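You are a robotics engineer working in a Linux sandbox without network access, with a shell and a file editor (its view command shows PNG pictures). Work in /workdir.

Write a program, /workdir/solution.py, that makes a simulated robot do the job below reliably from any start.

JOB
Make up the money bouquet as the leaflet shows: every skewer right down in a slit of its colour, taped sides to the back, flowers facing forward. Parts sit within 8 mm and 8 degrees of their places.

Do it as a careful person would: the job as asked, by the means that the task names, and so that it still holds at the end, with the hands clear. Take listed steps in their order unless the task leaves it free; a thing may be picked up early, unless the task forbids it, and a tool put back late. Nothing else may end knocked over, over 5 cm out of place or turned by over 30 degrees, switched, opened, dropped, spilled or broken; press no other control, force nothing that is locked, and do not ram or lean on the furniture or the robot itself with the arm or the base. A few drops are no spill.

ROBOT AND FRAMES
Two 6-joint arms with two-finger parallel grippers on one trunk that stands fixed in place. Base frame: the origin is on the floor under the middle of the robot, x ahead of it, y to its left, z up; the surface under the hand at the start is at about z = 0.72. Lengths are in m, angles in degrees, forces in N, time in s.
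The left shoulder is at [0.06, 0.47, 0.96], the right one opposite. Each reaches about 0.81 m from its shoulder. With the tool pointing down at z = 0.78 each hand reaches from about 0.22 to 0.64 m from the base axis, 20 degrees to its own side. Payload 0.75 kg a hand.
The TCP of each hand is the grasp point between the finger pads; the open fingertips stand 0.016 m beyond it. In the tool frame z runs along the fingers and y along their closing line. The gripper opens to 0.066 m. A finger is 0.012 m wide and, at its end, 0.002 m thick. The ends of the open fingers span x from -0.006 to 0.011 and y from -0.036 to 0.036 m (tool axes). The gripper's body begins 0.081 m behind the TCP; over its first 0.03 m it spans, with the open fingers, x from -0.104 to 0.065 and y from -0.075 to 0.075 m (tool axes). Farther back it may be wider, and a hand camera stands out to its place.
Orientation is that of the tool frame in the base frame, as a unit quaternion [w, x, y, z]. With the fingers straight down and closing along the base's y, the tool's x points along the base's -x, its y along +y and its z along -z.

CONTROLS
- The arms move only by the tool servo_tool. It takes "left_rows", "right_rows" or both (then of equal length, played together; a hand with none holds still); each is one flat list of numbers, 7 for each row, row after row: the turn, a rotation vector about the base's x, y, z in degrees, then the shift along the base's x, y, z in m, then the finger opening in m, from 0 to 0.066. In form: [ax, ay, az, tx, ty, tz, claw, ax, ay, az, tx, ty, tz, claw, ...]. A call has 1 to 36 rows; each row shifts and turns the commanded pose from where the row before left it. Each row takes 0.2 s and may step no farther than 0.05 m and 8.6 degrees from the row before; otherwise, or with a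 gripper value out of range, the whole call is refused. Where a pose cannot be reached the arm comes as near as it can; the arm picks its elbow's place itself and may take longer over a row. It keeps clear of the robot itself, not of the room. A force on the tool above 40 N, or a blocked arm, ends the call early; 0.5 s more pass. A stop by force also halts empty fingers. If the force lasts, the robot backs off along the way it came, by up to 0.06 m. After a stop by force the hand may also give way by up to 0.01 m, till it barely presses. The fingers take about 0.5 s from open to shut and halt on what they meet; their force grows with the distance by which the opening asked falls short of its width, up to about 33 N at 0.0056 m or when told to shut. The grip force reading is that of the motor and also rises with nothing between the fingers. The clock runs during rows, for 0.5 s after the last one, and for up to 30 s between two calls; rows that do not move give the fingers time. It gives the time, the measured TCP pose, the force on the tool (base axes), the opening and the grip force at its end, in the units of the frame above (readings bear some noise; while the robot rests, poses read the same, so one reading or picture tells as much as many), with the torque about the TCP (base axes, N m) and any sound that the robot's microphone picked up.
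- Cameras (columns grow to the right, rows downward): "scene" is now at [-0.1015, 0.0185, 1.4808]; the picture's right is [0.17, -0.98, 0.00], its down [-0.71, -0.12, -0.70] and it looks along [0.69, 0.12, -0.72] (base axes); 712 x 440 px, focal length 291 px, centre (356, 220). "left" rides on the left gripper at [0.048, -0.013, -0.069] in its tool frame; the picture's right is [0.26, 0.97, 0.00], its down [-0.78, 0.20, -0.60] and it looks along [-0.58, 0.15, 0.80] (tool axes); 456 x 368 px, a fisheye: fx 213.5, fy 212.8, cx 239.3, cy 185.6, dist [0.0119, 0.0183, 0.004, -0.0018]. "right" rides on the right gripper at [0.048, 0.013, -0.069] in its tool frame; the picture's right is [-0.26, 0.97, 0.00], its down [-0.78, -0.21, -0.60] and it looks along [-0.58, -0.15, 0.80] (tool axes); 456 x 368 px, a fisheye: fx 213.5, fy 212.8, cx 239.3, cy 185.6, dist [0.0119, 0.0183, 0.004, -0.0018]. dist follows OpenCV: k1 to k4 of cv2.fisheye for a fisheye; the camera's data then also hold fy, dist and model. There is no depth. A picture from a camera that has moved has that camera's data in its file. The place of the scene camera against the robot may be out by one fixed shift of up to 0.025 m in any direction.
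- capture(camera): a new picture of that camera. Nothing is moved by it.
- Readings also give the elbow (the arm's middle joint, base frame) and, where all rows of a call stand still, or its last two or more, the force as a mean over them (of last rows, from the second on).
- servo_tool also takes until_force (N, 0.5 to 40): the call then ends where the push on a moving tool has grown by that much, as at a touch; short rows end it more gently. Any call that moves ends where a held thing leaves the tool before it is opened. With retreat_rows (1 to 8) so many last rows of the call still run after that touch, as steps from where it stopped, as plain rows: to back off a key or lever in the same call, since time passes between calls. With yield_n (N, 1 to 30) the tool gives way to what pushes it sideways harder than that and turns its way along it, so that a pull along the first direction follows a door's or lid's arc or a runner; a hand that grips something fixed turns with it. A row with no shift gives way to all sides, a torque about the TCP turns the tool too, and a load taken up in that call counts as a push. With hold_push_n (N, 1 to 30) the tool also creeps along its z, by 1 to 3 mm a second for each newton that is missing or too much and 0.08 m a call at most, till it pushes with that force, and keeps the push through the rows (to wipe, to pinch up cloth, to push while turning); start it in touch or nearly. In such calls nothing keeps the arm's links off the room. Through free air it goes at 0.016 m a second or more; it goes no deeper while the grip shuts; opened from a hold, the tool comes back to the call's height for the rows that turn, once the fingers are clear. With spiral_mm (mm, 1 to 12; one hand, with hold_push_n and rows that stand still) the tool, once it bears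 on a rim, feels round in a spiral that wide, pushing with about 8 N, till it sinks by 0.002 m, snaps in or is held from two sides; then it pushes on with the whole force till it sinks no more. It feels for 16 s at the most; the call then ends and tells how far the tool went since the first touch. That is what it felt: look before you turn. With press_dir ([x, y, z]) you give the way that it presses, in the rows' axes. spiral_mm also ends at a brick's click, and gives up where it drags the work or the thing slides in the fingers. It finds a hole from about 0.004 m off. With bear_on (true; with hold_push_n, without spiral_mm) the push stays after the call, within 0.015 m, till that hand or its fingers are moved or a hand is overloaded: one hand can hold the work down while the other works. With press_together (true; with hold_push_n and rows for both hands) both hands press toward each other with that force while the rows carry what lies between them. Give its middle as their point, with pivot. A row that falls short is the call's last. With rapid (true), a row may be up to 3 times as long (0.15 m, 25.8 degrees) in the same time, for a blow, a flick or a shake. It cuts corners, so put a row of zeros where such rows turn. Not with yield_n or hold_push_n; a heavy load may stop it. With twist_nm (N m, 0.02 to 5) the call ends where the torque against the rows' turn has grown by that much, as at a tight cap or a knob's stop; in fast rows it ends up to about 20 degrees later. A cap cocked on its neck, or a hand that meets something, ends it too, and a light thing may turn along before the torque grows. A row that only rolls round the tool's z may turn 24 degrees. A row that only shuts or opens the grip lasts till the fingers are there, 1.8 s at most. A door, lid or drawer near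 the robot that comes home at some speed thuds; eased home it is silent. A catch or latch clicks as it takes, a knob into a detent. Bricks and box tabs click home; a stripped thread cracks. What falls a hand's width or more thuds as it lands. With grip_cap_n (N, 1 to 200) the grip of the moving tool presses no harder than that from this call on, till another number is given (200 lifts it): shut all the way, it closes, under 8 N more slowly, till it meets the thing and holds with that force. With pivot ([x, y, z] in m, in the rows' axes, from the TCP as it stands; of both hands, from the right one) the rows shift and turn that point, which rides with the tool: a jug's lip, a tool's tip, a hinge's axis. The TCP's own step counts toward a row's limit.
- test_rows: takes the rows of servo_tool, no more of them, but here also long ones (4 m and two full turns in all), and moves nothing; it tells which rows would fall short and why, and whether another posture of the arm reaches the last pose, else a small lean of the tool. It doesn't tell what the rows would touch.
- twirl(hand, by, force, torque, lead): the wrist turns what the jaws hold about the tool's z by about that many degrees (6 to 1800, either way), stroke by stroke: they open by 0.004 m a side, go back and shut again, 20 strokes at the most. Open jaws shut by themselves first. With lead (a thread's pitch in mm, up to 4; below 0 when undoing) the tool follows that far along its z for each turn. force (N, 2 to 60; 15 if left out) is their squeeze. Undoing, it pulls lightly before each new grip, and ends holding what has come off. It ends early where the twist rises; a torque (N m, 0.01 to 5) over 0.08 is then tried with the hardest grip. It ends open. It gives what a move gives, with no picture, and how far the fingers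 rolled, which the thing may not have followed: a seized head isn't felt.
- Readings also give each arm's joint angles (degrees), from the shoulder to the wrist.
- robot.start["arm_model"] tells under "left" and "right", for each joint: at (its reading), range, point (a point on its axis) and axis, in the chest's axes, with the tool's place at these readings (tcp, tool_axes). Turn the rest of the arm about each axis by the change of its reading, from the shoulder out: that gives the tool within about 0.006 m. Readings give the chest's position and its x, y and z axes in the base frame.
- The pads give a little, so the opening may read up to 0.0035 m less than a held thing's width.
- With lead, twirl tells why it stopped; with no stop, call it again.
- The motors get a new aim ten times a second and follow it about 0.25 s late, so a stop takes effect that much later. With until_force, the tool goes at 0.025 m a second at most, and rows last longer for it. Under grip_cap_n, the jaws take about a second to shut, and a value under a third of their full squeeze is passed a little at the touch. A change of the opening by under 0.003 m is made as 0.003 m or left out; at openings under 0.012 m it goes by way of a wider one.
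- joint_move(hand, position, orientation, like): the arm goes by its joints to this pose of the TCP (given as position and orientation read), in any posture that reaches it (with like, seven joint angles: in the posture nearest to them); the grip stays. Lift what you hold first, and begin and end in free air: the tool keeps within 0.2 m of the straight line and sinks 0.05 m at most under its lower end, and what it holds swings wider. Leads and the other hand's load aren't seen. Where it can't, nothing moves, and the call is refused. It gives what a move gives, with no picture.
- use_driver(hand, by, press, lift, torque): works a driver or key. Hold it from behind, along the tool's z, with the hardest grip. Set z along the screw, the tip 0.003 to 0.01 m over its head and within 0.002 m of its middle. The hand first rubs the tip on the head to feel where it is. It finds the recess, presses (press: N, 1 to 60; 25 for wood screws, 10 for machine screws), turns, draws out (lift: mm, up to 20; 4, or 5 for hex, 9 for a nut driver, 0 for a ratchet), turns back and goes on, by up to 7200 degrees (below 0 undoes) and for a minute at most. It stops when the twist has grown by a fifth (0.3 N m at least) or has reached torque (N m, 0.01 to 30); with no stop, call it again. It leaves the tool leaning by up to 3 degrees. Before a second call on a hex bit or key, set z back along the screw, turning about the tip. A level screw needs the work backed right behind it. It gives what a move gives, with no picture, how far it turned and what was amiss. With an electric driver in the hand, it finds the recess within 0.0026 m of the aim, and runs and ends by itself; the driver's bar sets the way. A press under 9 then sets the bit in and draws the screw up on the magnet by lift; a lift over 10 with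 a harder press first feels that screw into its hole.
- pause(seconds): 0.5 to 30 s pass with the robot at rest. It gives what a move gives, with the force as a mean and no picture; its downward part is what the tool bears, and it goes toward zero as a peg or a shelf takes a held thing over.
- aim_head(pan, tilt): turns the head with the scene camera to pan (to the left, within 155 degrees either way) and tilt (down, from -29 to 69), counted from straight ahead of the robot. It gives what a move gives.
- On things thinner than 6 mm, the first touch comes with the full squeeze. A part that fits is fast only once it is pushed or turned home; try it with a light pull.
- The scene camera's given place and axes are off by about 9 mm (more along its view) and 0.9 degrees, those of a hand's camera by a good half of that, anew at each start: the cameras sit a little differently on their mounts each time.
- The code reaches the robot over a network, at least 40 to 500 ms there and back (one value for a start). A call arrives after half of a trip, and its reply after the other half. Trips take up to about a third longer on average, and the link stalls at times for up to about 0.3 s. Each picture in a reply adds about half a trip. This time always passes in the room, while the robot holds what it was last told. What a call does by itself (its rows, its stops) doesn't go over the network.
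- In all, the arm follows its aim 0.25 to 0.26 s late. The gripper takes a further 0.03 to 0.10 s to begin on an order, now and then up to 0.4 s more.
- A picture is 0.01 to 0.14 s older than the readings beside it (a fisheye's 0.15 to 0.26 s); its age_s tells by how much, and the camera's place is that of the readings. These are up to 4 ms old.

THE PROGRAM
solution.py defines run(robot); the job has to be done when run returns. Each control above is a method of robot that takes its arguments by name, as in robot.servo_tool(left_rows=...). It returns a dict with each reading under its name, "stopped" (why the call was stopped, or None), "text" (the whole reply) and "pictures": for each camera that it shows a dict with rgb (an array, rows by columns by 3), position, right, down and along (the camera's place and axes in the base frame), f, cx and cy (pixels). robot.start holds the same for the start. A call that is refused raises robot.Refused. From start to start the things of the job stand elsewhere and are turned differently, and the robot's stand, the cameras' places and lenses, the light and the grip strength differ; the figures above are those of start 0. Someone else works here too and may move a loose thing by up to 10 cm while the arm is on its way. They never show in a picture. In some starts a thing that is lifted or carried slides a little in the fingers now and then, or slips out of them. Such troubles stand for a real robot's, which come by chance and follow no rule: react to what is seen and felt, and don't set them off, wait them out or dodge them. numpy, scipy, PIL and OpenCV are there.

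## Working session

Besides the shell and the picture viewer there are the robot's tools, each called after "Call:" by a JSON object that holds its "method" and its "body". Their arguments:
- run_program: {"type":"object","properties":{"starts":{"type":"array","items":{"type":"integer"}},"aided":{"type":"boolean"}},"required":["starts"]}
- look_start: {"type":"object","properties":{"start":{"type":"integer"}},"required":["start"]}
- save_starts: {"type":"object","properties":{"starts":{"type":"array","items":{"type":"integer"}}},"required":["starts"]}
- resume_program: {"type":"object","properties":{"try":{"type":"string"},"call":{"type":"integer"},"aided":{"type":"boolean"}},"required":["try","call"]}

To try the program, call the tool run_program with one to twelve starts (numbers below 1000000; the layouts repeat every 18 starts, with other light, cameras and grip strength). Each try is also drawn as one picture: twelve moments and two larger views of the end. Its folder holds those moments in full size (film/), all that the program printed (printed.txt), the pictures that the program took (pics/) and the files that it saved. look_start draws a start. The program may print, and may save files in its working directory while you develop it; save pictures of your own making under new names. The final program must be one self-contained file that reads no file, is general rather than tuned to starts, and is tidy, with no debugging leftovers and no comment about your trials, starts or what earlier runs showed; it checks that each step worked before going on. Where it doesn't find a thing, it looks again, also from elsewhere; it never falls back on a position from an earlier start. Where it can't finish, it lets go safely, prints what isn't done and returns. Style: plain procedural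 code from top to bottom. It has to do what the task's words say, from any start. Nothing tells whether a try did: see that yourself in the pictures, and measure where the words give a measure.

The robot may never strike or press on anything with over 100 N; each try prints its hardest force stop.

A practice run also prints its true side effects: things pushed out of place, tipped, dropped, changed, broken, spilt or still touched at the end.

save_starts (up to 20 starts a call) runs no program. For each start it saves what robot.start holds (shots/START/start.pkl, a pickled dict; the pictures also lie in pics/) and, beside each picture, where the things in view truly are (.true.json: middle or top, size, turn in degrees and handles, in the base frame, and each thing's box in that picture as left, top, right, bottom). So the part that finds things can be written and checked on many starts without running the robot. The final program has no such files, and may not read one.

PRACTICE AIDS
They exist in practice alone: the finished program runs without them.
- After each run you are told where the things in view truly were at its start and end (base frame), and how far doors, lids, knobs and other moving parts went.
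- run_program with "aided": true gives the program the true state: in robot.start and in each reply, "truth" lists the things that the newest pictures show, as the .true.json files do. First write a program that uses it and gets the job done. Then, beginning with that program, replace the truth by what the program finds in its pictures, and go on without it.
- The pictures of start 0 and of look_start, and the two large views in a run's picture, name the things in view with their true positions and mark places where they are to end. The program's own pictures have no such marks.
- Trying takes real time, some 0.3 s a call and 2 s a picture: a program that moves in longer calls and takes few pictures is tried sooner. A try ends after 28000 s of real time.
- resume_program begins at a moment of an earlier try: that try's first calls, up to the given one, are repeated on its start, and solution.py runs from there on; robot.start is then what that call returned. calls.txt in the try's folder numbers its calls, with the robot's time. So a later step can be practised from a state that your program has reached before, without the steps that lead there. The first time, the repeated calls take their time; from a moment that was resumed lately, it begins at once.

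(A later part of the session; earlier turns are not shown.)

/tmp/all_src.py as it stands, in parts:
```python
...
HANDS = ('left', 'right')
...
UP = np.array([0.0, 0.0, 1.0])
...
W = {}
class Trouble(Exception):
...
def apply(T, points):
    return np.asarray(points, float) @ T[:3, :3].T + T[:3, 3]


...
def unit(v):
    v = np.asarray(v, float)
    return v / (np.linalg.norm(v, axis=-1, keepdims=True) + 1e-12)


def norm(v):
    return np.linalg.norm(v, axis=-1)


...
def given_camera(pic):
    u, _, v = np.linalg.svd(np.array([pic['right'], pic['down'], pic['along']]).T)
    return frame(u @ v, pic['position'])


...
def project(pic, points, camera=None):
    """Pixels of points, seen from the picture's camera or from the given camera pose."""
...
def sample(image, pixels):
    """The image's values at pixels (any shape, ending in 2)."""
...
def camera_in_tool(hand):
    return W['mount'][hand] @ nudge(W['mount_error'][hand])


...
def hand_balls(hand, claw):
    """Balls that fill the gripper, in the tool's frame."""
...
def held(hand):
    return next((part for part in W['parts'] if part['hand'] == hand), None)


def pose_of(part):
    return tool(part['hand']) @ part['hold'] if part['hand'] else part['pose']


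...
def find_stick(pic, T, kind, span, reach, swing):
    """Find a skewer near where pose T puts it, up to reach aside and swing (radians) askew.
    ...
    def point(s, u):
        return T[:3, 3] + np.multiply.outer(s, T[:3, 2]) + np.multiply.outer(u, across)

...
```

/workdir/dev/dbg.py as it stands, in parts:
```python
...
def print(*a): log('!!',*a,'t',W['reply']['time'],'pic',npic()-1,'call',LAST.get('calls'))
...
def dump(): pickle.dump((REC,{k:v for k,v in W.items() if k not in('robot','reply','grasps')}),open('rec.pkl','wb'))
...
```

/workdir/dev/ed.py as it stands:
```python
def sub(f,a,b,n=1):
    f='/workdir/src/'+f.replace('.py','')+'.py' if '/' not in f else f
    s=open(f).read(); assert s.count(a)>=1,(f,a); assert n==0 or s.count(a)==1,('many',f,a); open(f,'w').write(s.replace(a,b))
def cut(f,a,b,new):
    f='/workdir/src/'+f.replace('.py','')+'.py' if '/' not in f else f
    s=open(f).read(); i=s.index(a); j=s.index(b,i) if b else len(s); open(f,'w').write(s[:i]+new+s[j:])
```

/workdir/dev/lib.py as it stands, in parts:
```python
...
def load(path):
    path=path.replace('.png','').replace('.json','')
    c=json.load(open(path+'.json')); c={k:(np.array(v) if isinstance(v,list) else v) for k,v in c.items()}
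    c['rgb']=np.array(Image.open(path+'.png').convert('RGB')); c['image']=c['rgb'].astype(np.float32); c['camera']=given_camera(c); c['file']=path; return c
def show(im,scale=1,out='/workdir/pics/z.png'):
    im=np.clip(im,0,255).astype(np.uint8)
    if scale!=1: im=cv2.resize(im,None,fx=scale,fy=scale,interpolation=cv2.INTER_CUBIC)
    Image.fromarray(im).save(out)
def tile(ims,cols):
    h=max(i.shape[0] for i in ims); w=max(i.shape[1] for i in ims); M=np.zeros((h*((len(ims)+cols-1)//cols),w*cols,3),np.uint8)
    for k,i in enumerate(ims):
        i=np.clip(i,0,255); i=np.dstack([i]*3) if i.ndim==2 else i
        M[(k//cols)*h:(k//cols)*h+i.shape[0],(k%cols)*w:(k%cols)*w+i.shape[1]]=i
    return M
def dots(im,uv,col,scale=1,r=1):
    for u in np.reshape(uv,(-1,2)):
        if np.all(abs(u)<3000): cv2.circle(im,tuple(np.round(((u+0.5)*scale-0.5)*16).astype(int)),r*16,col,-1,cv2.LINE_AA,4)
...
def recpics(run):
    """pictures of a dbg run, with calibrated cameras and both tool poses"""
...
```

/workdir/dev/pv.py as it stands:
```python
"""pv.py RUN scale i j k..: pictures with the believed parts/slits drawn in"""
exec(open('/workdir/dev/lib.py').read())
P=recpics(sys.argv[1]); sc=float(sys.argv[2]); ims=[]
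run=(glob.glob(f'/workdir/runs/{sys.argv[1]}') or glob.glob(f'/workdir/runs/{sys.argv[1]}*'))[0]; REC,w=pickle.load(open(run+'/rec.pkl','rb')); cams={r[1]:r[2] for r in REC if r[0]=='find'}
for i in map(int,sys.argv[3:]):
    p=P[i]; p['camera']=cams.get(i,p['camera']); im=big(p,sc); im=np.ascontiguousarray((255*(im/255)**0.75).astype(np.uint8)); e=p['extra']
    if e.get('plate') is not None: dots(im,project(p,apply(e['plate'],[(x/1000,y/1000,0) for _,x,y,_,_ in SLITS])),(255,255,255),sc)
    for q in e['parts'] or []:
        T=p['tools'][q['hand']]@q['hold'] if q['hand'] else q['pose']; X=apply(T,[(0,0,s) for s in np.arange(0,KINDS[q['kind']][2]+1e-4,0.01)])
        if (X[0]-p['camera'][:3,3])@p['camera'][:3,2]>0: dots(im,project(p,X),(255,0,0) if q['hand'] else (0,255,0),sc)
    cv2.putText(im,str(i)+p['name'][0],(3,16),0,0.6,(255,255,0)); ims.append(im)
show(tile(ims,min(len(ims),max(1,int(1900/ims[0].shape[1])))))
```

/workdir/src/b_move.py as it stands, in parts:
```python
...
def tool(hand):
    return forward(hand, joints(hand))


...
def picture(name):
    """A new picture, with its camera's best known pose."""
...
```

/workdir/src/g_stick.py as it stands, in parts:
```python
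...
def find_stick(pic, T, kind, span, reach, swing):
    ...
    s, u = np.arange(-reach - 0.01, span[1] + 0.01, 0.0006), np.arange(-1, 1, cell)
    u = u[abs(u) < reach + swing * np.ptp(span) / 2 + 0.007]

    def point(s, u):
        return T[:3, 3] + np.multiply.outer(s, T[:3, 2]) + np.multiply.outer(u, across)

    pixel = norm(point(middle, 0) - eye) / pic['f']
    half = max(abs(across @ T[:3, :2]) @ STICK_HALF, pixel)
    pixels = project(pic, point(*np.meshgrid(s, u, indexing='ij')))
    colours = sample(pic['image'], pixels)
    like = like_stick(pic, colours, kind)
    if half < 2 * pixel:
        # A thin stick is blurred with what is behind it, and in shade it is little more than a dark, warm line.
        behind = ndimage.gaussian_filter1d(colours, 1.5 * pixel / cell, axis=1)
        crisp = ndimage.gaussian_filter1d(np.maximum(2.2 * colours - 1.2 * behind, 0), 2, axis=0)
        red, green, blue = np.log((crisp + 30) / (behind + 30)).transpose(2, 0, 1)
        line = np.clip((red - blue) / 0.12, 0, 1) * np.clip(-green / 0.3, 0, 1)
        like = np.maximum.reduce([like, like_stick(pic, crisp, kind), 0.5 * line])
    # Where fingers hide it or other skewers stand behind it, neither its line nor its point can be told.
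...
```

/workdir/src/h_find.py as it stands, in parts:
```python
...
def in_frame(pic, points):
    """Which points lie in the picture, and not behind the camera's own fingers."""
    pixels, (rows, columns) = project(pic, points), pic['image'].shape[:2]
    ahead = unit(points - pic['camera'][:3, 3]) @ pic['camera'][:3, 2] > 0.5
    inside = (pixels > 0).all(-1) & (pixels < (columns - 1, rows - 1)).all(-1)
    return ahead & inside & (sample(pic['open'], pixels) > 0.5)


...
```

View /workdir/pics/z.png

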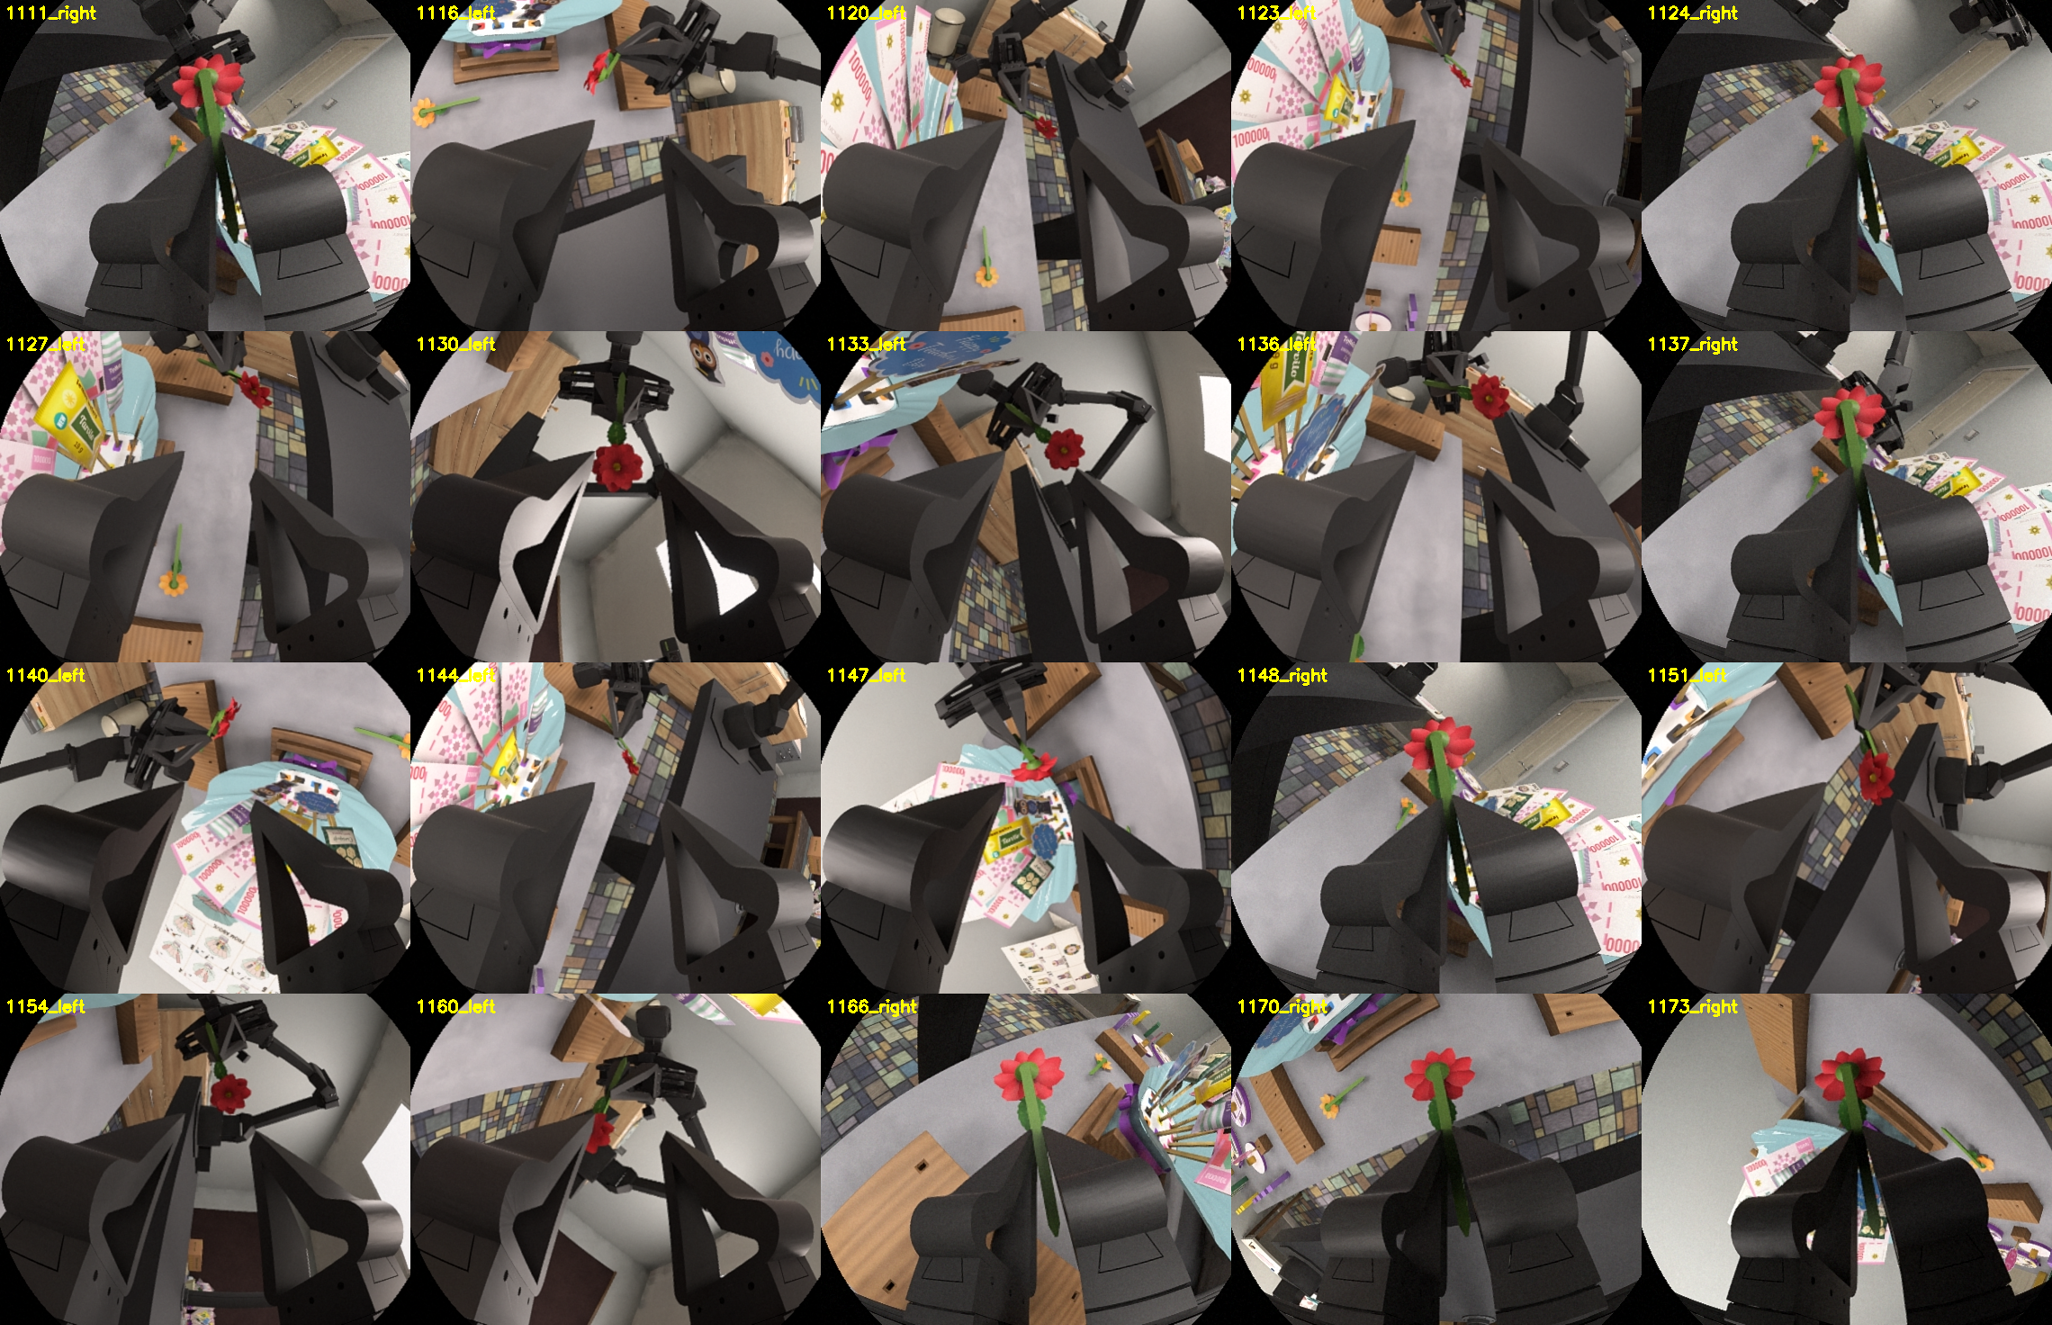

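```bash
cd /workdir && cat src/f_look.py; grep -n "def forget" -A12 src/*.py; grep -n "def held" -A4 src/*.py
```

```text
# ---------------------------------------------------------------- looking

def around(centre, near, far, count=350):
    """Places for a camera round a point, mostly above it."""
    ways = unit(RANDOM.normal(size=(count, 3)) + (-0.4, 0, 0.5))
    return centre + ways * RANDOM.uniform(near, far, (count, 1))


def in_sight(hand, q, targets, scene):
    """Which of the targets the hand's camera sees at posture q."""
    camera = forward(hand, q) @ camera_in_tool(hand)
    ways, far = unit(targets - camera[:3, 3]), norm(targets - camera[:3, 3])
    steps = np.minimum(np.arange(0.022, far.max(), 0.006), far[:, None] - 0.012)
    line = camera[:3, 3] + ways[:, None] * steps[..., None]
    fingers = hand_balls(hand, W['reply'][hand + '_opening'])[:42]
    own = cdist(line[:, :20].reshape(-1, 3), apply(forward(hand, q), fingers[:, :3])) - fingers[:, 3]
    return ((distance(line, scene).min(1) > 0.003) & (own.reshape(len(line), -1).min(1) > 0.001)
            & (ways @ camera[:3, 2] > 0.7))


def viewpoints(hand, targets, eyes, rate, sight, room=0.02):
    """Postures, best first, from which the hand's camera sees the targets; rate(q, eye) gives their cost."""
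    centre, mount, options = targets.mean(0), camera_in_tool(hand)[:3, 3], []
    for eye in np.repeat(eyes, 3, 0):
        x, y, z = unit(centre - eye)
        R = aimed(np.degrees(np.arctan2(y, x)), -np.degrees(np.arcsin(z)), RANDOM.uniform(-180, 180))
        R = R @ spin(1, RANDOM.uniform(-5, 20))
        for bend in (1, -1):
            q = posture(hand, frame(R, eye - R @ mount), bend)
            if q is not None:
                options.append((rate(q, eye) + strain(hand, q), q))
    options, scene, seen = sorted(options, key=first), surroundings(hand), []
    for cost, q in options:
        if len(seen) >= 12 or seen and cost > min(seen, key=first)[0]:
            break
        if clearance(hand, q, scene, W['reply'][hand + '_opening'])[0] > room:
            share = in_sight(hand, q, targets, sight).mean()
            if share > 0.45:
                seen.append((cost + 3 * (1 - share), q))
    return [q for _, q in sorted(seen, key=first)]


def look(hand, targets, eyes, rate, sight=None, room=0.02):
    """Go to a good viewpoint and take a picture; None if there is none."""
    for scatter in (0, 0.01, 0.02, 0.03):
        options = viewpoints(hand, targets, RANDOM.normal(eyes, scatter), rate, sight or surroundings(hand), room)
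        if options:
            break
    for q in options[:2]:
        try:
            travel(hand, q)
        except Trouble:
            continue
        play(hand, [])
        return picture(hand)
    return None


def effort(hand, q):
    return norm((q - joints(hand)) * JOINT_REACH)


def park(hand):
    """Take a hand out of the other's way."""
    place = np.array([0.3, 0.46 * SIDE[hand], 1.13])
    if norm(tool(hand)[:3, 3] - place) > 0.06:
        options = [posture(hand, frame(aimed(-heading * SIDE[hand], pitch, roll), place), bend) for heading, pitch, roll, bend
                   in product((-30, 0, 30, 60), (0, 30, 60), range(-180, 180, 45), (1, -1))]
        travel(hand, min((q for q in options if q is not None), key=lambda q: effort(hand, q) + strain(hand, q)))


def plate_targets():
    return apply(W['plate'], [(x, y, 0.004) for x in (-0.025, 0, 0.03) for y in (-0.04, 0, 0.04)])


def sight_plate(pic, reach=0.0):
    """Measure a hand camera's pose against the plate, searching within reach first; None if it is not seen well."""
    plate, doubt, reaches = W['plate'], (0.01, 0.002), (4, 3, 2, 1.5)
    if reach:
        quality, plate = match_plate(pic, plate, reach)
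        if quality < 0.4:
            return None
        doubt, reaches = (0.1, 0.02), (8, 6, 4, 3, 2, 1.5, 1.5)
    camera, information, count = fit_plate(pic, inverse(plate) @ pic['camera'], doubt, reaches)
    return (camera, information, count) if count > (60 if reach else 30) else None


def learn_from(pic, sighting):
    note_view(pic['name'], pic['motors'], *sighting[:2])
    spots = [(0.016, y, 0) for y in (-0.02, 0, 0.02)] + [(x, y, 0) for x in (-0.012, 0) for y in (-0.018, 0.018)]
    white = np.median(sample(pic['image'], project(pic, spots, sighting[0])), 0)
    if white.max() < 245:
        W['whites'][pic['name']].append(white / white.mean())


def find_plate():
    """A first guess of the plate's place, from the head's camera."""
    for pan, tilt in ((0, 48), (-25, 45), (25, 45), (0, 30)):
        take_reply(W['robot'].aim_head(pan=pan, tilt=tilt))
        play('left', [], rest=2)
        quality, plate = match_plate(picture('scene'), frame(p=(0.5, 0, PLATE_HEIGHT)), 0.35, 0.002, (1,), range(-20, 21, 5))
        if quality > 0.6:
            return plate
    raise Trouble('the wrapped foot is not in sight')


def unexplored(height):
    """Boxes for the table's sides, as long as it is not known what stands there."""
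    return [box(W['plate'], (-0.25, -1, -0.1), (0.3, 1, height))] + [
        box(W['plate'], (-0.22, y, -0.1), (0.3, y + 0.8, 0.18)) for y in (-0.97, 0.17)]


def learn_the_arms():
    """View the plate from many postures, first from safely high, and calibrate the arms on it; gives the pictures."""
    pictures = []
    for height, near, far, wanted in ((0.24, 0.3, 0.42, 2), (-0.01, 0.13, 0.3, 10)):
        for hand in HANDS:
            park(OTHER[hand])
            for _ in range(2 * wanted):
                W['unexplored'] = []
                sight, W['unexplored'] = surroundings(hand), unexplored(height)
                done = np.array([joints(hand)] + [motors for h, motors, _, _ in W['views'] if h == hand])
                if len(done) > wanted:
                    break
                eyes = around(W['plate'][:3, 3], near, far)
                pic = look(hand, plate_targets(), eyes[unit(eyes - W['plate'][:3, 3])[:, 2] > 0.5],
                           lambda q, eye: 3 * norm(eye - W['plate'][:3, 3]) - 0.4 * norm((done - q) * (2, 2, 2, 1, 1, 1)).min(),
                           sight, 0.03)
                sighting = pic and sight_plate(pic, 0.12 if len(done) < 3 else 0.04)
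                if sighting:
                    learn_from(pic, sighting)
                    calibrate()
                    pictures.append(pic)
    if min(sum(view[0] == hand for view in W['views']) for hand in HANDS) < 4:
        raise Trouble('the plate could not be seen well enough')
    return pictures


SURVEY_EYES = [(-0.2, 0.02, 0.08), (-0.15, 0.1, 0.08), (-0.1, 0.05, 0.14), (-0.25, 0.14, 0.16), (-0.22, 0.33, 0.3),
               (-0.14, 0.46, 0.28), (-0.02, 0.46, 0.28), (0.09, 0.44, 0.28)]


def survey_pictures():
    """Pictures of both sides of the table, from the front, from between the racks and from above."""
    pictures, zones = [], W['unexplored']
    for hand in HANDS[::-1]:
        park(OTHER[hand])
        side = np.array([1, SIDE[hand], 1])
        targets = apply(W['plate'], [side * (x, 0.26, z) for x in (-0.14, -0.05, 0.05) for z in (-0.03, 0.05)])
        for wish in apply(W['plate'], side * SURVEY_EYES):
            W['unexplored'] = []
            sight, W['unexplored'] = surroundings(hand), zones
            pictures.append(look(hand, targets, wish + RANDOM.normal(size=(300, 3)) * 0.05,
                                 lambda q, eye: 10 * norm(eye - wish) + 0.3 * effort(hand, q), sight))
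    return [pic for pic in pictures if pic]
src/d_room.py:82:def forget(part):
src/d_room.py-83-    """Give up a part's place. Where it stood stays an obstacle till it is found again."""
src/d_room.py-84-    W['last_seen'][part['kind']] = apply(pose_of(part), (0, 0, 0.09))
src/d_room.py-85-    if part['sunk']:
src/d_room.py-86-        W['shadows'][part['kind']] = part_boxes(part['kind'], part['pose'])
src/d_room.py-87-    W['parts'] = [other for other in W['parts'] if other is not part]
src/d_room.py-88-
src/d_room.py-89-
src/d_room.py-90-def lose(part):
src/d_room.py-91-    """Note that a part has left the fingers: it stays in the slit or rack that it stood in, or else it has fallen."""
src/d_room.py-92-    hand = part['hand']
src/d_room.py-93-    if not part['sunk']:
src/d_room.py-94-        forget(part)
src/d_room.py:100:def held(hand):
src/d_room.py-101-    return next((part for part in W['parts'] if part['hand'] == hand), None)
src/d_room.py-102-
src/d_room.py-103-
src/d_room.py-104-def pose_of(part):
```

```bash
cd /workdir && cat dev/y7.py | cut -c1-220; grep -n "def restore" -A22 dev/dbg.py | cut -c1-240; grep -n "'find'" dev/dbg.py | cut -c1-300; grep -c "" runs/056*/log.txt | head -1; grep -h -A1 "examine . False" runs/04*/log.txt runs/056*/log.txt | wc -l; for f in runs/038*/log.txt runs/039*/log.txt runs/040*/log.txt runs/042*/log.txt runs/056*/log.txt; do awk -v f=$f '/^CHECK/{s=$4} /examine . False/{printf "%s:%s:%s ", substr(f,6,12), s, $5}' $f; done
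```

```text
LIMIT=20000
def experiment(robot):
    global ways_to
    restore(robot,'042_start115',1164); part=part_for(11); fetch(part,11); put_down(part)
    w=ways_to
    def ways_to(part,tight=0):
        return w(part) if part['sunk'] else [x for x in w(part,2) if x[2]['style']=='rim']
    fill(11); free_hands()
113:def restore(robot,run,n):
114-    R=[r for r in pickle.load(open('/workdir/runs/%s/rec.pkl'%run,'rb'))[0] if r[0]=='check' and r[1]==n][0]
115-    W.update(R[2],robot=robot); LAST['foot']=R[3]; LAST['calls']=n; take_reply(robot.start); W.pop('routes',None)
116-    W['grasps'] = {kind: stick_grasps(kind) + face_grasps(kind) for kind in KINDS}
79:wrap('find_stick',lambda r,pic,T,kind,span,reach,swing: REC.append(('find',pic['index'],pic['camera'].copy(),T.copy(),kind,span,reach,swing,r)) or FITS.append('' if r else '%dx'%pic['index']))
runs/056_start126/log.txt:232
13
038_start53/:5:155-158 038_start60/:9:149-148 038_start60/:9:151-151 038_start60/:9:156-156 038_start60/:9:161-164 038_start60/:9:169-172 038_start60/:9:177-181 039_start61/:9:169-172 039_start61/:9:185-184 039_start61/:9:214-217 039_start61/:9:241-243 039_start61/:9:261-263 039_start61/:9:296-299 039_start61/:9:307-309 039_start61/:9:317-319 039_start61/:11:360-363 039_start61/:11:368-372 039_start62/:2:231-233 039_start62/:2:238-240 039_start62/:2:245-248 039_start62/:2:320-320 039_start62/:2:325-328 039_start62/:2:333-336 039_start62/:2:393-396 039_start62/:2:431-433 039_start62/:2:448-450 039_start62/:2:455-458 039_start62/:2:463-465 039_start62/:3:525-524 039_start62/:3:551-553 039_start62/:3:570-574 039_start62/:3:650-649 039_start62/:3:660-659 039_start62/:3:670-672 039_start62/:4:694-696 039_start62/:4:707-709 039_start62/:4:717-716 039_start62/:4:724-723 039_start62/:4:731-730 039_start62/:4:745-744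 039_start62/:4:755-754 039_start62/:4:768-770 039_start62/:4:781-780 039_start66/:2:62-62 039_start66/:7:123-123 039_start66/:7:128-131 039_start66/:11:219-222 039_start66/:11:227-230 039_start66/:11:235-237 039_start66/:11:269-268 039_start67/:5:113-117 039_start67/:5:144-147 039_start67/:7:248-250 039_start67/:7:257-260 039_start67/:7:276-279 039_start67/:7:291-293 039_start67/:11:347-350 039_start68/:1:69-69 039_start68/:1:70-70 039_start70/:10:159-161 039_start70/:10:162-165 056_start131:11:154-157 056_start131:11:158-161 
```

```bash
cd /workdir && grep -n "def unhidden" -A32 src/*.py | cut -d- -f3- | cut -c1-170; cat > dev/e22.py <<'E'
exec(open('/workdir/dev/lib.py').read())
cases=[]
runs=[os.path.basename(d) for d in sorted(glob.glob('/workdir/keep/056_*')+glob.glob('/workdir/keep/042_*')+glob.glob('/workdir/keep/040_*')+glob.glob('/workdir/keep/039_*')+glob.glob('/workdir/keep/038_*'))]
for run in runs:
    P=recpics(run); REC,w=pickle.load(open('/workdir/runs/%s/rec.pkl'%run,'rb'))
    for r in REC:
        if r[0]!='find' or 'daisy' not in r[4]: continue
        p=P[r[1]]; e=p['extra']; part=next((q for q in e['parts'] if q['kind']==r[4]),None)
        if not part or not part['hand']: continue
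        pic={k:v for k,v in p.items() if k not in('extra','image') and not isinstance(k,tuple)}; pic['camera']=r[2]; pic['open']=pic['open'].astype(np.uint8)
        cases.append(dict(run=run,n=r[1],pic=pic,T=r[3],kind=r[4],span=r[5],reach=r[6],swing=r[7],got=r[8],e={k:e[k] for k in('parts','plate','motors','claws')},part=part,w={k:w[k] for k in('whites','offset','mount','mount_error')}))
    del P
pickle.dump(cases,open('/tmp/held.pkl','wb'))
from collections import Counter
c=Counter((x['part']['grasp']['style'],'own' if x['pic']['name']==x['part']['hand'] else 'other',len(x['got'] or [])) for x in cases)
for k in sorted(c): print(k,c[k])
E
OPENBLAS_NUM_THREADS=1 timeout 560 python3 dev/e22.py; ls -la /tmp/held.pkl
```

```text
src/b_move.py:168:def unhidden(pic, tools, claws):
    """A mask of a picture that leaves out the fingers of both hands."""
    mask = np.ones(pic['image'].shape[:2], np.float32)
    for hand in HANDS:
        balls = hand_balls(hand, claws[hand])[:42]
        centres = apply(tools[hand], balls[:, :3])
        for centre, radius in zip(project(pic, centres), pic['f'] * balls[:, 3] / norm(centres - pic['camera'][:3, 3])):
            cv2.circle(mask, (int(centre[0]), int(centre[1])), int(radius * 1.15), 0, -1)
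    return mask


def picture(name):
    """A new picture, with its camera's best known pose."""
    pic = dict(W['robot'].capture(camera=name)['pictures'][name])
    pic['image'], pic['name'] = np.asarray(pic['rgb'], np.float32), name
    if name in HANDS:
        pic['motors'] = W['motors'][name]
        pic['camera'] = tool(name) @ camera_in_tool(name)
        pic['open'] = unhidden(pic, {hand: tool(hand) for hand in HANDS}, {hand: W['reply'][hand + '_opening'] for hand in HANDS})
    else:
        pic['camera'], pic['open'] = given_camera(pic), np.ones(pic['image'].shape[:2], np.float32)
    return pic


def wake(robot):
    """Set up what is known from the first readings."""
    W.update(robot=robot, views=[], parts=[], racks=[], unexplored=[], last_seen={}, shadows={}, motors={})
    W.update(whites={hand: [] for hand in HANDS}, bound_for={hand: [] for hand in HANDS})
    take_reply(robot.start)
    W['claw'] = {hand: 0.066 for hand in HANDS}
    for key in ('offset', 'mount_error', 'trim', 'way'):
        W[key] = {hand: np.zeros(6) for hand in HANDS}
    W['command'] = {hand: command_for(hand, joints(hand), 0) for hand in HANDS}
('edge', 'other', 0) 20
('edge', 'other', 2) 69
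('edge', 'other', 3) 45
('edge', 'own', 0) 25
('edge', 'own', 2) 24
('edge', 'own', 3) 11
('face', 'other', 0) 26
('face', 'other', 2) 106
('face', 'other', 3) 198
('face', 'own', 0) 19
('face', 'own', 2) 45
('face', 'own', 3) 19
('tips', 'other', 0) 8
('tips', 'other', 2) 12
('tips', 'other', 3) 11
('tips', 'own', 0) 6
('tips', 'own', 2) 4
('tips', 'own', 3) 8
-rw-r--r-- 1 agent agent 447467790 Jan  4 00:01 /tmp/held.pkl
```

```bash
cd /workdir && cat > dev/e23.py <<'E'
exec(open('/workdir/dev/lib.py').read())
C=pickle.load(open('/tmp/held.pkl','rb'))
sel=[x for x in C if not x['got'] and x['pic']['name']!=x['part']['hand']]
sel=sorted(sel,key=lambda x:x['part']['grasp']['style'],reverse=True)
ims=[]
for x in sel:
    p=x['pic']; T=x['T']; c=project(p,apply(T,(0,0,0.045))); r=0.065*p['f']/norm(apply(T,(0,0,0.045))-p['camera'][:3,3]); s=200/(2*r)
    M=np.array([[s,0,100-s*c[0]],[0,s,100-s*c[1]]]); im=cv2.warpAffine((255*(p['rgb']/255)**0.7).astype(np.uint8),M,(200,200),flags=cv2.INTER_CUBIC)
    m=cv2.warpAffine(p['open'],M,(200,200)); e=cv2.morphologyEx(m,cv2.MORPH_GRADIENT,np.ones((2,2)))>0; im[e]=(0,120,255)
    dots(im,project(p,apply(T,np.outer(np.linspace(0,0.06,4),UP)))@M[:,:2].T+M[:,2],(255,0,255))
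    cv2.putText(im,'%s:%d %s %.0f'%(x['run'][9:],x['n'],x['part']['grasp']['style'],x['reach']*1000),(2,12),0,0.45,(255,255,0),1); ims.append(im)
show(tile(ims,9))
E
OPENBLAS_NUM_THREADS=1 python3 dev/e23.py
```

```text
(no output)
```

View /workdir/pics/z.png

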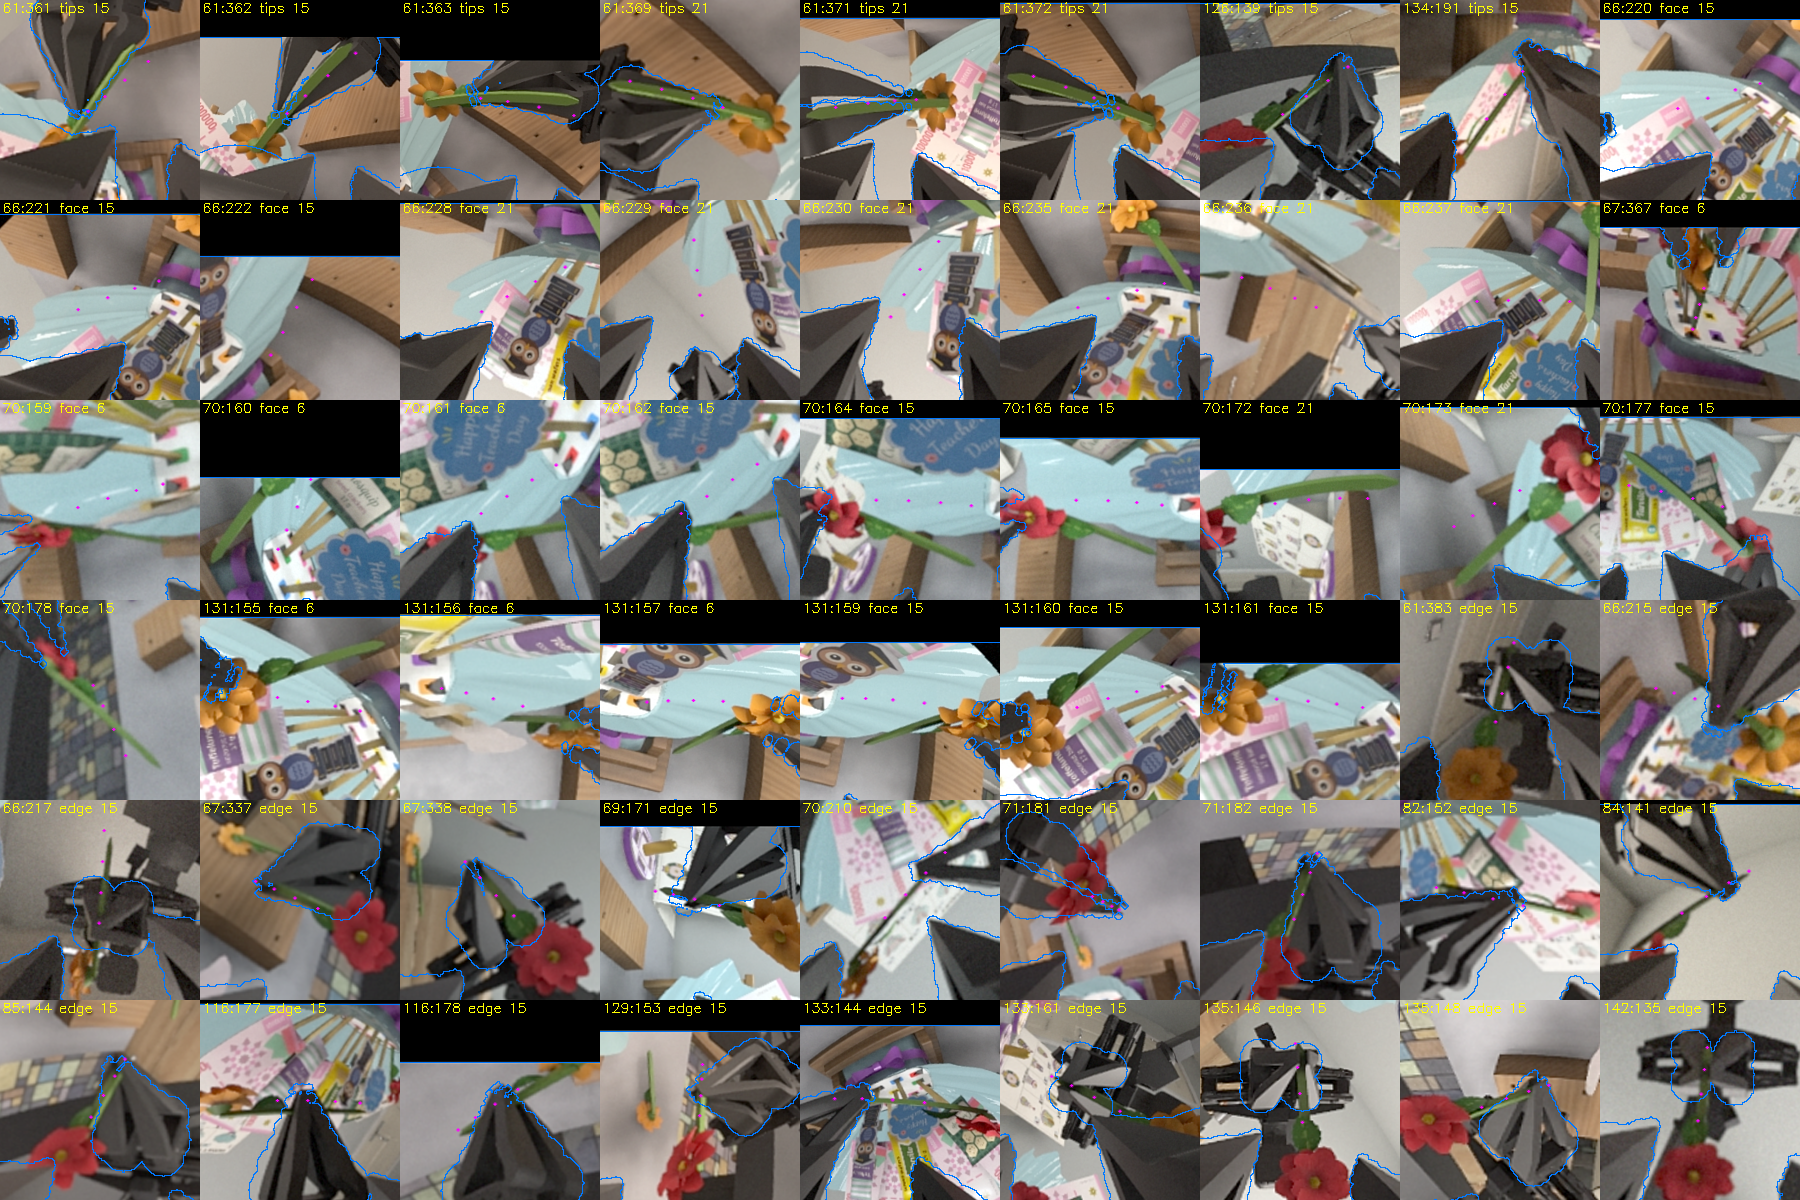

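```bash
cd /workdir && grep -n "'open'\|unhidden" src/*.py dev/lib.py dev/dbg.py dev/pv.py | cut -c1-170; grep -n "^def sample" -A10 src/a_head.py | cut -c1-170; grep -n "^def hand_balls" -A22 src/*.py | cut -d- -f3- | cut -c1-170; grep -n "^def project" -A14 src/*.py | cut -d- -f3- | cut -c1-150
```

```text
src/b_move.py:168:def unhidden(pic, tools, claws):
src/b_move.py:186:        pic['open'] = unhidden(pic, {hand: tool(hand) for hand in HANDS}, {hand: W['reply'][hand + '_opening'] for hand in HANDS})
src/b_move.py:188:        pic['camera'], pic['open'] = given_camera(pic), np.ones(pic['image'].shape[:2], np.float32)
src/g_stick.py:75:    apart = np.float32(np.minimum(apart, 0.012)) * sample(pic['open'], pixels)
src/h_find.py:23:    return ahead & inside & (sample(pic['open'], pixels) > 0.5)
dev/lib.py:45:        p['open']=unhidden(p,r[3],r[4]['claws']) if r[1] in HANDS else np.ones(p['image'].shape[:2],np.float32)
194:def sample(image, pixels):
195-    """The image's values at pixels (any shape, ending in 2)."""
196-    flat = np.asarray(pixels, np.float32).reshape(-1, 2)
197-    count = len(flat)
198-    flat = np.resize(flat, (count // 1024 + 1, 1024, 2))
199-    values = cv2.remap(image, flat, None, cv2.INTER_LINEAR, borderMode=cv2.BORDER_CONSTANT)
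200-    return values.reshape((-1,) + image.shape[2:])[:count].reshape(np.shape(pixels)[:-1] + image.shape[2:])
src/d_room.py:53:def hand_balls(hand, claw):
    """Balls that fill the gripper, in the tool's frame."""
    balls = []
    for z, low, high, r in ((15, -3, 10, 2.2), (8, -5.5, 11.5, 3.4), (0, -8, 13, 4.8), (-10, -12.5, 16, 7),
                            (-21, -17, 19, 9), (-33, -23, 23, 12), (-49, -29, 32, 16), (-68, -24, 24, 16)):
        balls += [(x, side * (claw * 500 + r), z, r) for side in (-1, 1)
                  for x in np.linspace(low + r, high - r, 3 if z > -30 else 2)]
    balls += [(x, y, -88, 15) for x in (-9, 9) for y in np.linspace(-63, 63, 6)]
    balls += [(54, -13 * SIDE[hand], -80, 16), (34, -13 * SIDE[hand], -86, 11), (-55, 0, -122, 15), (0, 0, -122, 37),
              (0, 0, -158, 37)] + [(x, y, -117, 20) for x in (-84, -103) for y in (-6, 6)]
    return np.array(balls) / 1000


def arm_balls(hand, q, claw, load=None):
    """Centres and radii of the balls that fill an arm, and what it holds, at each of some postures."""
    R, tcp, wrist, elbow, crook = links(hand, np.atleast_2d(q))
    balls = hand_balls(hand, claw) if load is None else np.vstack([hand_balls(hand, claw), load])
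    arm = [wrist + (elbow - wrist) * t for t in np.linspace(0, 1, 7)]
    arm += [crook + (shoulder(hand) - crook) * t for t in (0, 0.2, 0.4)]
    centres = np.concatenate([np.stack(arm, 1), balls[:, :3] @ R.transpose(0, 2, 1) + tcp[:, None]], 1)
    return centres, np.r_[0.045, np.full(5, 0.042), np.full(4, 0.05), balls[:, 3]]


src/a_head.py:168:def project(pic, points, camera=None):
    """Pixels of points, seen from the picture's camera or from the given camera pose."""
    camera = pic['camera'] if camera is None else camera
    P = (np.asarray(points, float) - camera[:3, 3]) @ camera[:3, :3]
    if pic.get('dist') is None:
        scale = 1 / np.maximum(P[..., 2], 1e-3)
    else:
        r = np.hypot(P[..., 0], P[..., 1]) + 1e-12
        angle = np.arctan2(r, P[..., 2])
        scale = angle * lens_factor(pic, np.minimum(angle, 1.6)) / r
    return np.stack([pic['cx'] + pic['f'] * scale * P[..., 0],
                     pic['cy'] + pic.get('fy', pic['f']) * scale * P[..., 1]], -1)


def rays(pic, pixels):
```

```bash
cd /workdir && cat > /tmp/edit.py <<'E'
exec(open('/workdir/dev/ed.py').read())
s=open('/workdir/src/b_move.py').read()
a=s.index('def unhidden('); b=s.index('def picture(')
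s=s[:a]+'''def sight_lengths(pic, tools, claws):
    """For each pixel of a picture, how far the view is clear of the fingers of both hands."""
    lengths = np.full(pic['image'].shape[:2], 2, np.float32)
    balls = {hand: hand_balls(hand, claws[hand])[:42] for hand in HANDS}
    balls = np.vstack([np.c_[apply(tools[hand], balls[hand][:, :3]), balls[hand][:, 3]] for hand in HANDS])
    centres, far = project(pic, balls[:, :3]), norm(balls[:, :3] - pic['camera'][:3, 3])
    for i in np.argsort(-far):
        radius = round(1.15 * pic['f'] * balls[i, 3] / far[i])
        cv2.circle(lengths, (round(centres[i, 0]), round(centres[i, 1])), radius, far[i] - balls[i, 3], -1)
    return lengths


def unhidden(pic, points):
    """Which points are not behind any fingers in a picture."""
    return sample(pic['clear'], project(pic, points)) > norm(points - pic['camera'][:3, 3])


'''+s[b:]
s=s.replace('''        pic['motors'] = W['motors'][name]
        pic['camera'] = tool(name) @ camera_in_tool(name)
        pic['open'] = unhidden(pic, {hand: tool(hand) for hand in HANDS}, {hand: W['reply'][hand + '_opening'] for hand in HANDS})
    else:
        pic['camera'], pic['open'] = given_camera(pic), np.ones(pic['image'].shape[:2], np.float32)
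''','''        pic['camera'], pic['motors'] = tool(name) @ camera_in_tool(name), W['motors'][name]
    else:
        pic['camera'] = given_camera(pic)
    pic['clear'] = sight_lengths(pic, {hand: tool(hand) for hand in HANDS}, {hand: W['reply'][hand + '_opening'] for hand in HANDS})
''')
open('/workdir/src/b_move.py','w').write(s)
sub('g_stick','''    pixels = project(pic, point(*np.meshgrid(s, u, indexing='ij')))
    colours = sample(pic['image'], pixels)
''','''    points = point(*np.meshgrid(s, u, indexing='ij'))
    colours = sample(pic['image'], project(pic, points))
''')
sub('g_stick',"* sample(pic['open'], pixels)","* unhidden(pic, points)")
sub('h_find',"(sample(pic['open'], pixels) > 0.5)","unhidden(pic, points)")
sub('h_find',"and not behind the camera's own fingers.","and not behind any fingers.")
s=open('/workdir/dev/lib.py').read()
s=s.replace("p['open']=unhidden(p,r[3],r[4]['claws']) if r[1] in HANDS else np.ones(p['image'].shape[:2],np.float32)","p['clear']=sight_lengths(p,r[3],r[4]['claws'])")
open('/workdir/dev/lib.py','w').write(s)
E
python3 /tmp/edit.py; grep -n "def wake" -A16 src/b_move.py | tail -9; cat > dev/e24.py <<'E'
exec(open('/workdir/dev/lib.py').read())
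from collections import Counter
cnt=Counter(); out=[]
runs=[os.path.basename(d) for d in sorted(sum((glob.glob('/workdir/keep/%s*'%a) for a in sys.argv[2:]),[]))]
for run in runs:
    P=recpics(run); REC,w=pickle.load(open('/workdir/runs/%s/rec.pkl'%run,'rb'))
    for r in REC:
        if r[0]!='find': continue
        p=dict(P[r[1]]); e=p['extra']; W.update(parts=e['parts'],plate=e['plate'],motors=e['motors'])
        T,kind,span,reach,swing=r[3:8]; p['camera']=r[2]
        new=find_stick(p,T,kind,span,reach,swing); old=find_stick(dict(p,clear=np.float32(p['clear']>1.9)*2),T,kind,span,reach,swing)
        part=min(e['parts'],key=lambda q:norm(pose_of(q)[:3,3]-T[:3,3]),default=None)
        who='free' if not part or not part['hand'] else 'own' if part['hand']==p['name'] else 'other'
        far=norm(T[:3,3]-r[2][:3,3]); moved=old and new and (max(abs(unit(np.cross(*old[:2]))@x) for x in new[:2])*far>0.0008 or len(old)==len(new)==3 and norm(old[2]-new[2])*far>0.0015)
        key=(who,len(old or []),len(new or []),bool(moved)); cnt[key]+=1
        if key[1]!=key[2] or moved:
            c=project(p,apply(T,(0,0,0.04))); rr=0.06*p['f']/norm(apply(T,(0,0,0.04))-p['camera'][:3,3]); s=180/(2*rr)
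            M=np.array([[s,0,90-s*c[0]],[0,s,90-s*c[1]]]); im=cv2.warpAffine((255*(p['rgb']/255)**0.7).astype(np.uint8),M,(180,180),flags=cv2.INTER_CUBIC)
            for ways,col in ((old,(0,255,255)),(new,(255,0,255))):
                if ways: dots(im,project(p,r[2][:3,3]+np.array(ways))@M[:,:2].T+M[:,2],col,r=2 if ways is old else 1)
            cv2.putText(im,'%s:%d %s %d>%d'%(run[9:],r[1],who,*key[1:3]),(2,12),0,0.45,(255,255,0),1); out.append((key,im))
    del P
for k in sorted(cnt): print(k,cnt[k])
pickle.dump(out,open('/tmp/diff%s.pkl'%sys.argv[1],'wb'))
E
rm /tmp/held.pkl; export OPENBLAS_NUM_THREADS=1; (timeout 570 python3 dev/e24.py a 056_start12 056_start131 056_start132 056_start133 056_start134 039_start61 > /tmp/a.txt 2>&1 &) ; timeout 570 python3 dev/e24.py b 056_start135 056_start137 056_start139 056_start14 056_start15 040_start85; sleep 20; cat /tmp/a.txt
```

```text
198-    """Set up what is known from the first readings."""
199-    W.update(robot=robot, views=[], parts=[], racks=[], unexplored=[], last_seen={}, shadows={}, motors={})
200-    W.update(whites={hand: [] for hand in HANDS}, bound_for={hand: [] for hand in HANDS})
201-    take_reply(robot.start)
202-    W['claw'] = {hand: 0.066 for hand in HANDS}
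203-    for key in ('offset', 'mount_error', 'trim', 'way'):
204-        W[key] = {hand: np.zeros(6) for hand in HANDS}
205-    W['command'] = {hand: command_for(hand, joints(hand), 0) for hand in HANDS}
206-    W['mount'] = {hand: inverse(tool(hand)) @ given_camera(robot.start['pictures'][hand]) for hand in HANDS}
('free', 0, 0, False) 25
('free', 2, 2, False) 254
('free', 3, 3, False) 120
('other', 0, 0, False) 2
('other', 0, 2, False) 3
('other', 0, 3, False) 3
('other', 2, 2, False) 100
('other', 2, 3, False) 6
('other', 2, 3, True) 2
('other', 3, 2, False) 1
('other', 3, 3, False) 287
('own', 0, 0, False) 15
('own', 2, 2, False) 97
('own', 2, 2, True) 1
('own', 3, 2, False) 1
('own', 3, 3, False) 102
('free', 0, 0, False) 136
('free', 2, 2, False) 348
('free', 3, 3, False) 173
('other', 0, 0, False) 14
('other', 0, 2, False) 4
('other', 0, 3, False) 7
('other', 2, 2, False) 93
('other', 2, 3, False) 1
('other', 3, 3, False) 289
('other', 3, 3, True) 3
('own', 0, 0, False) 26
('own', 2, 2, False) 87
('own', 2, 2, True) 1
('own', 3, 3, False) 88
```

```bash
cd /workdir && OPENBLAS_NUM_THREADS=1 python3 - <<'E'
exec(open('/workdir/dev/lib.py').read())
o=sorted(pickle.load(open('/tmp/diffa.pkl','rb'))+pickle.load(open('/tmp/diffb.pkl','rb')),key=first)
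show(tile([x[1] for x in o],9),1.15)
E
```

```text
(no output)
```

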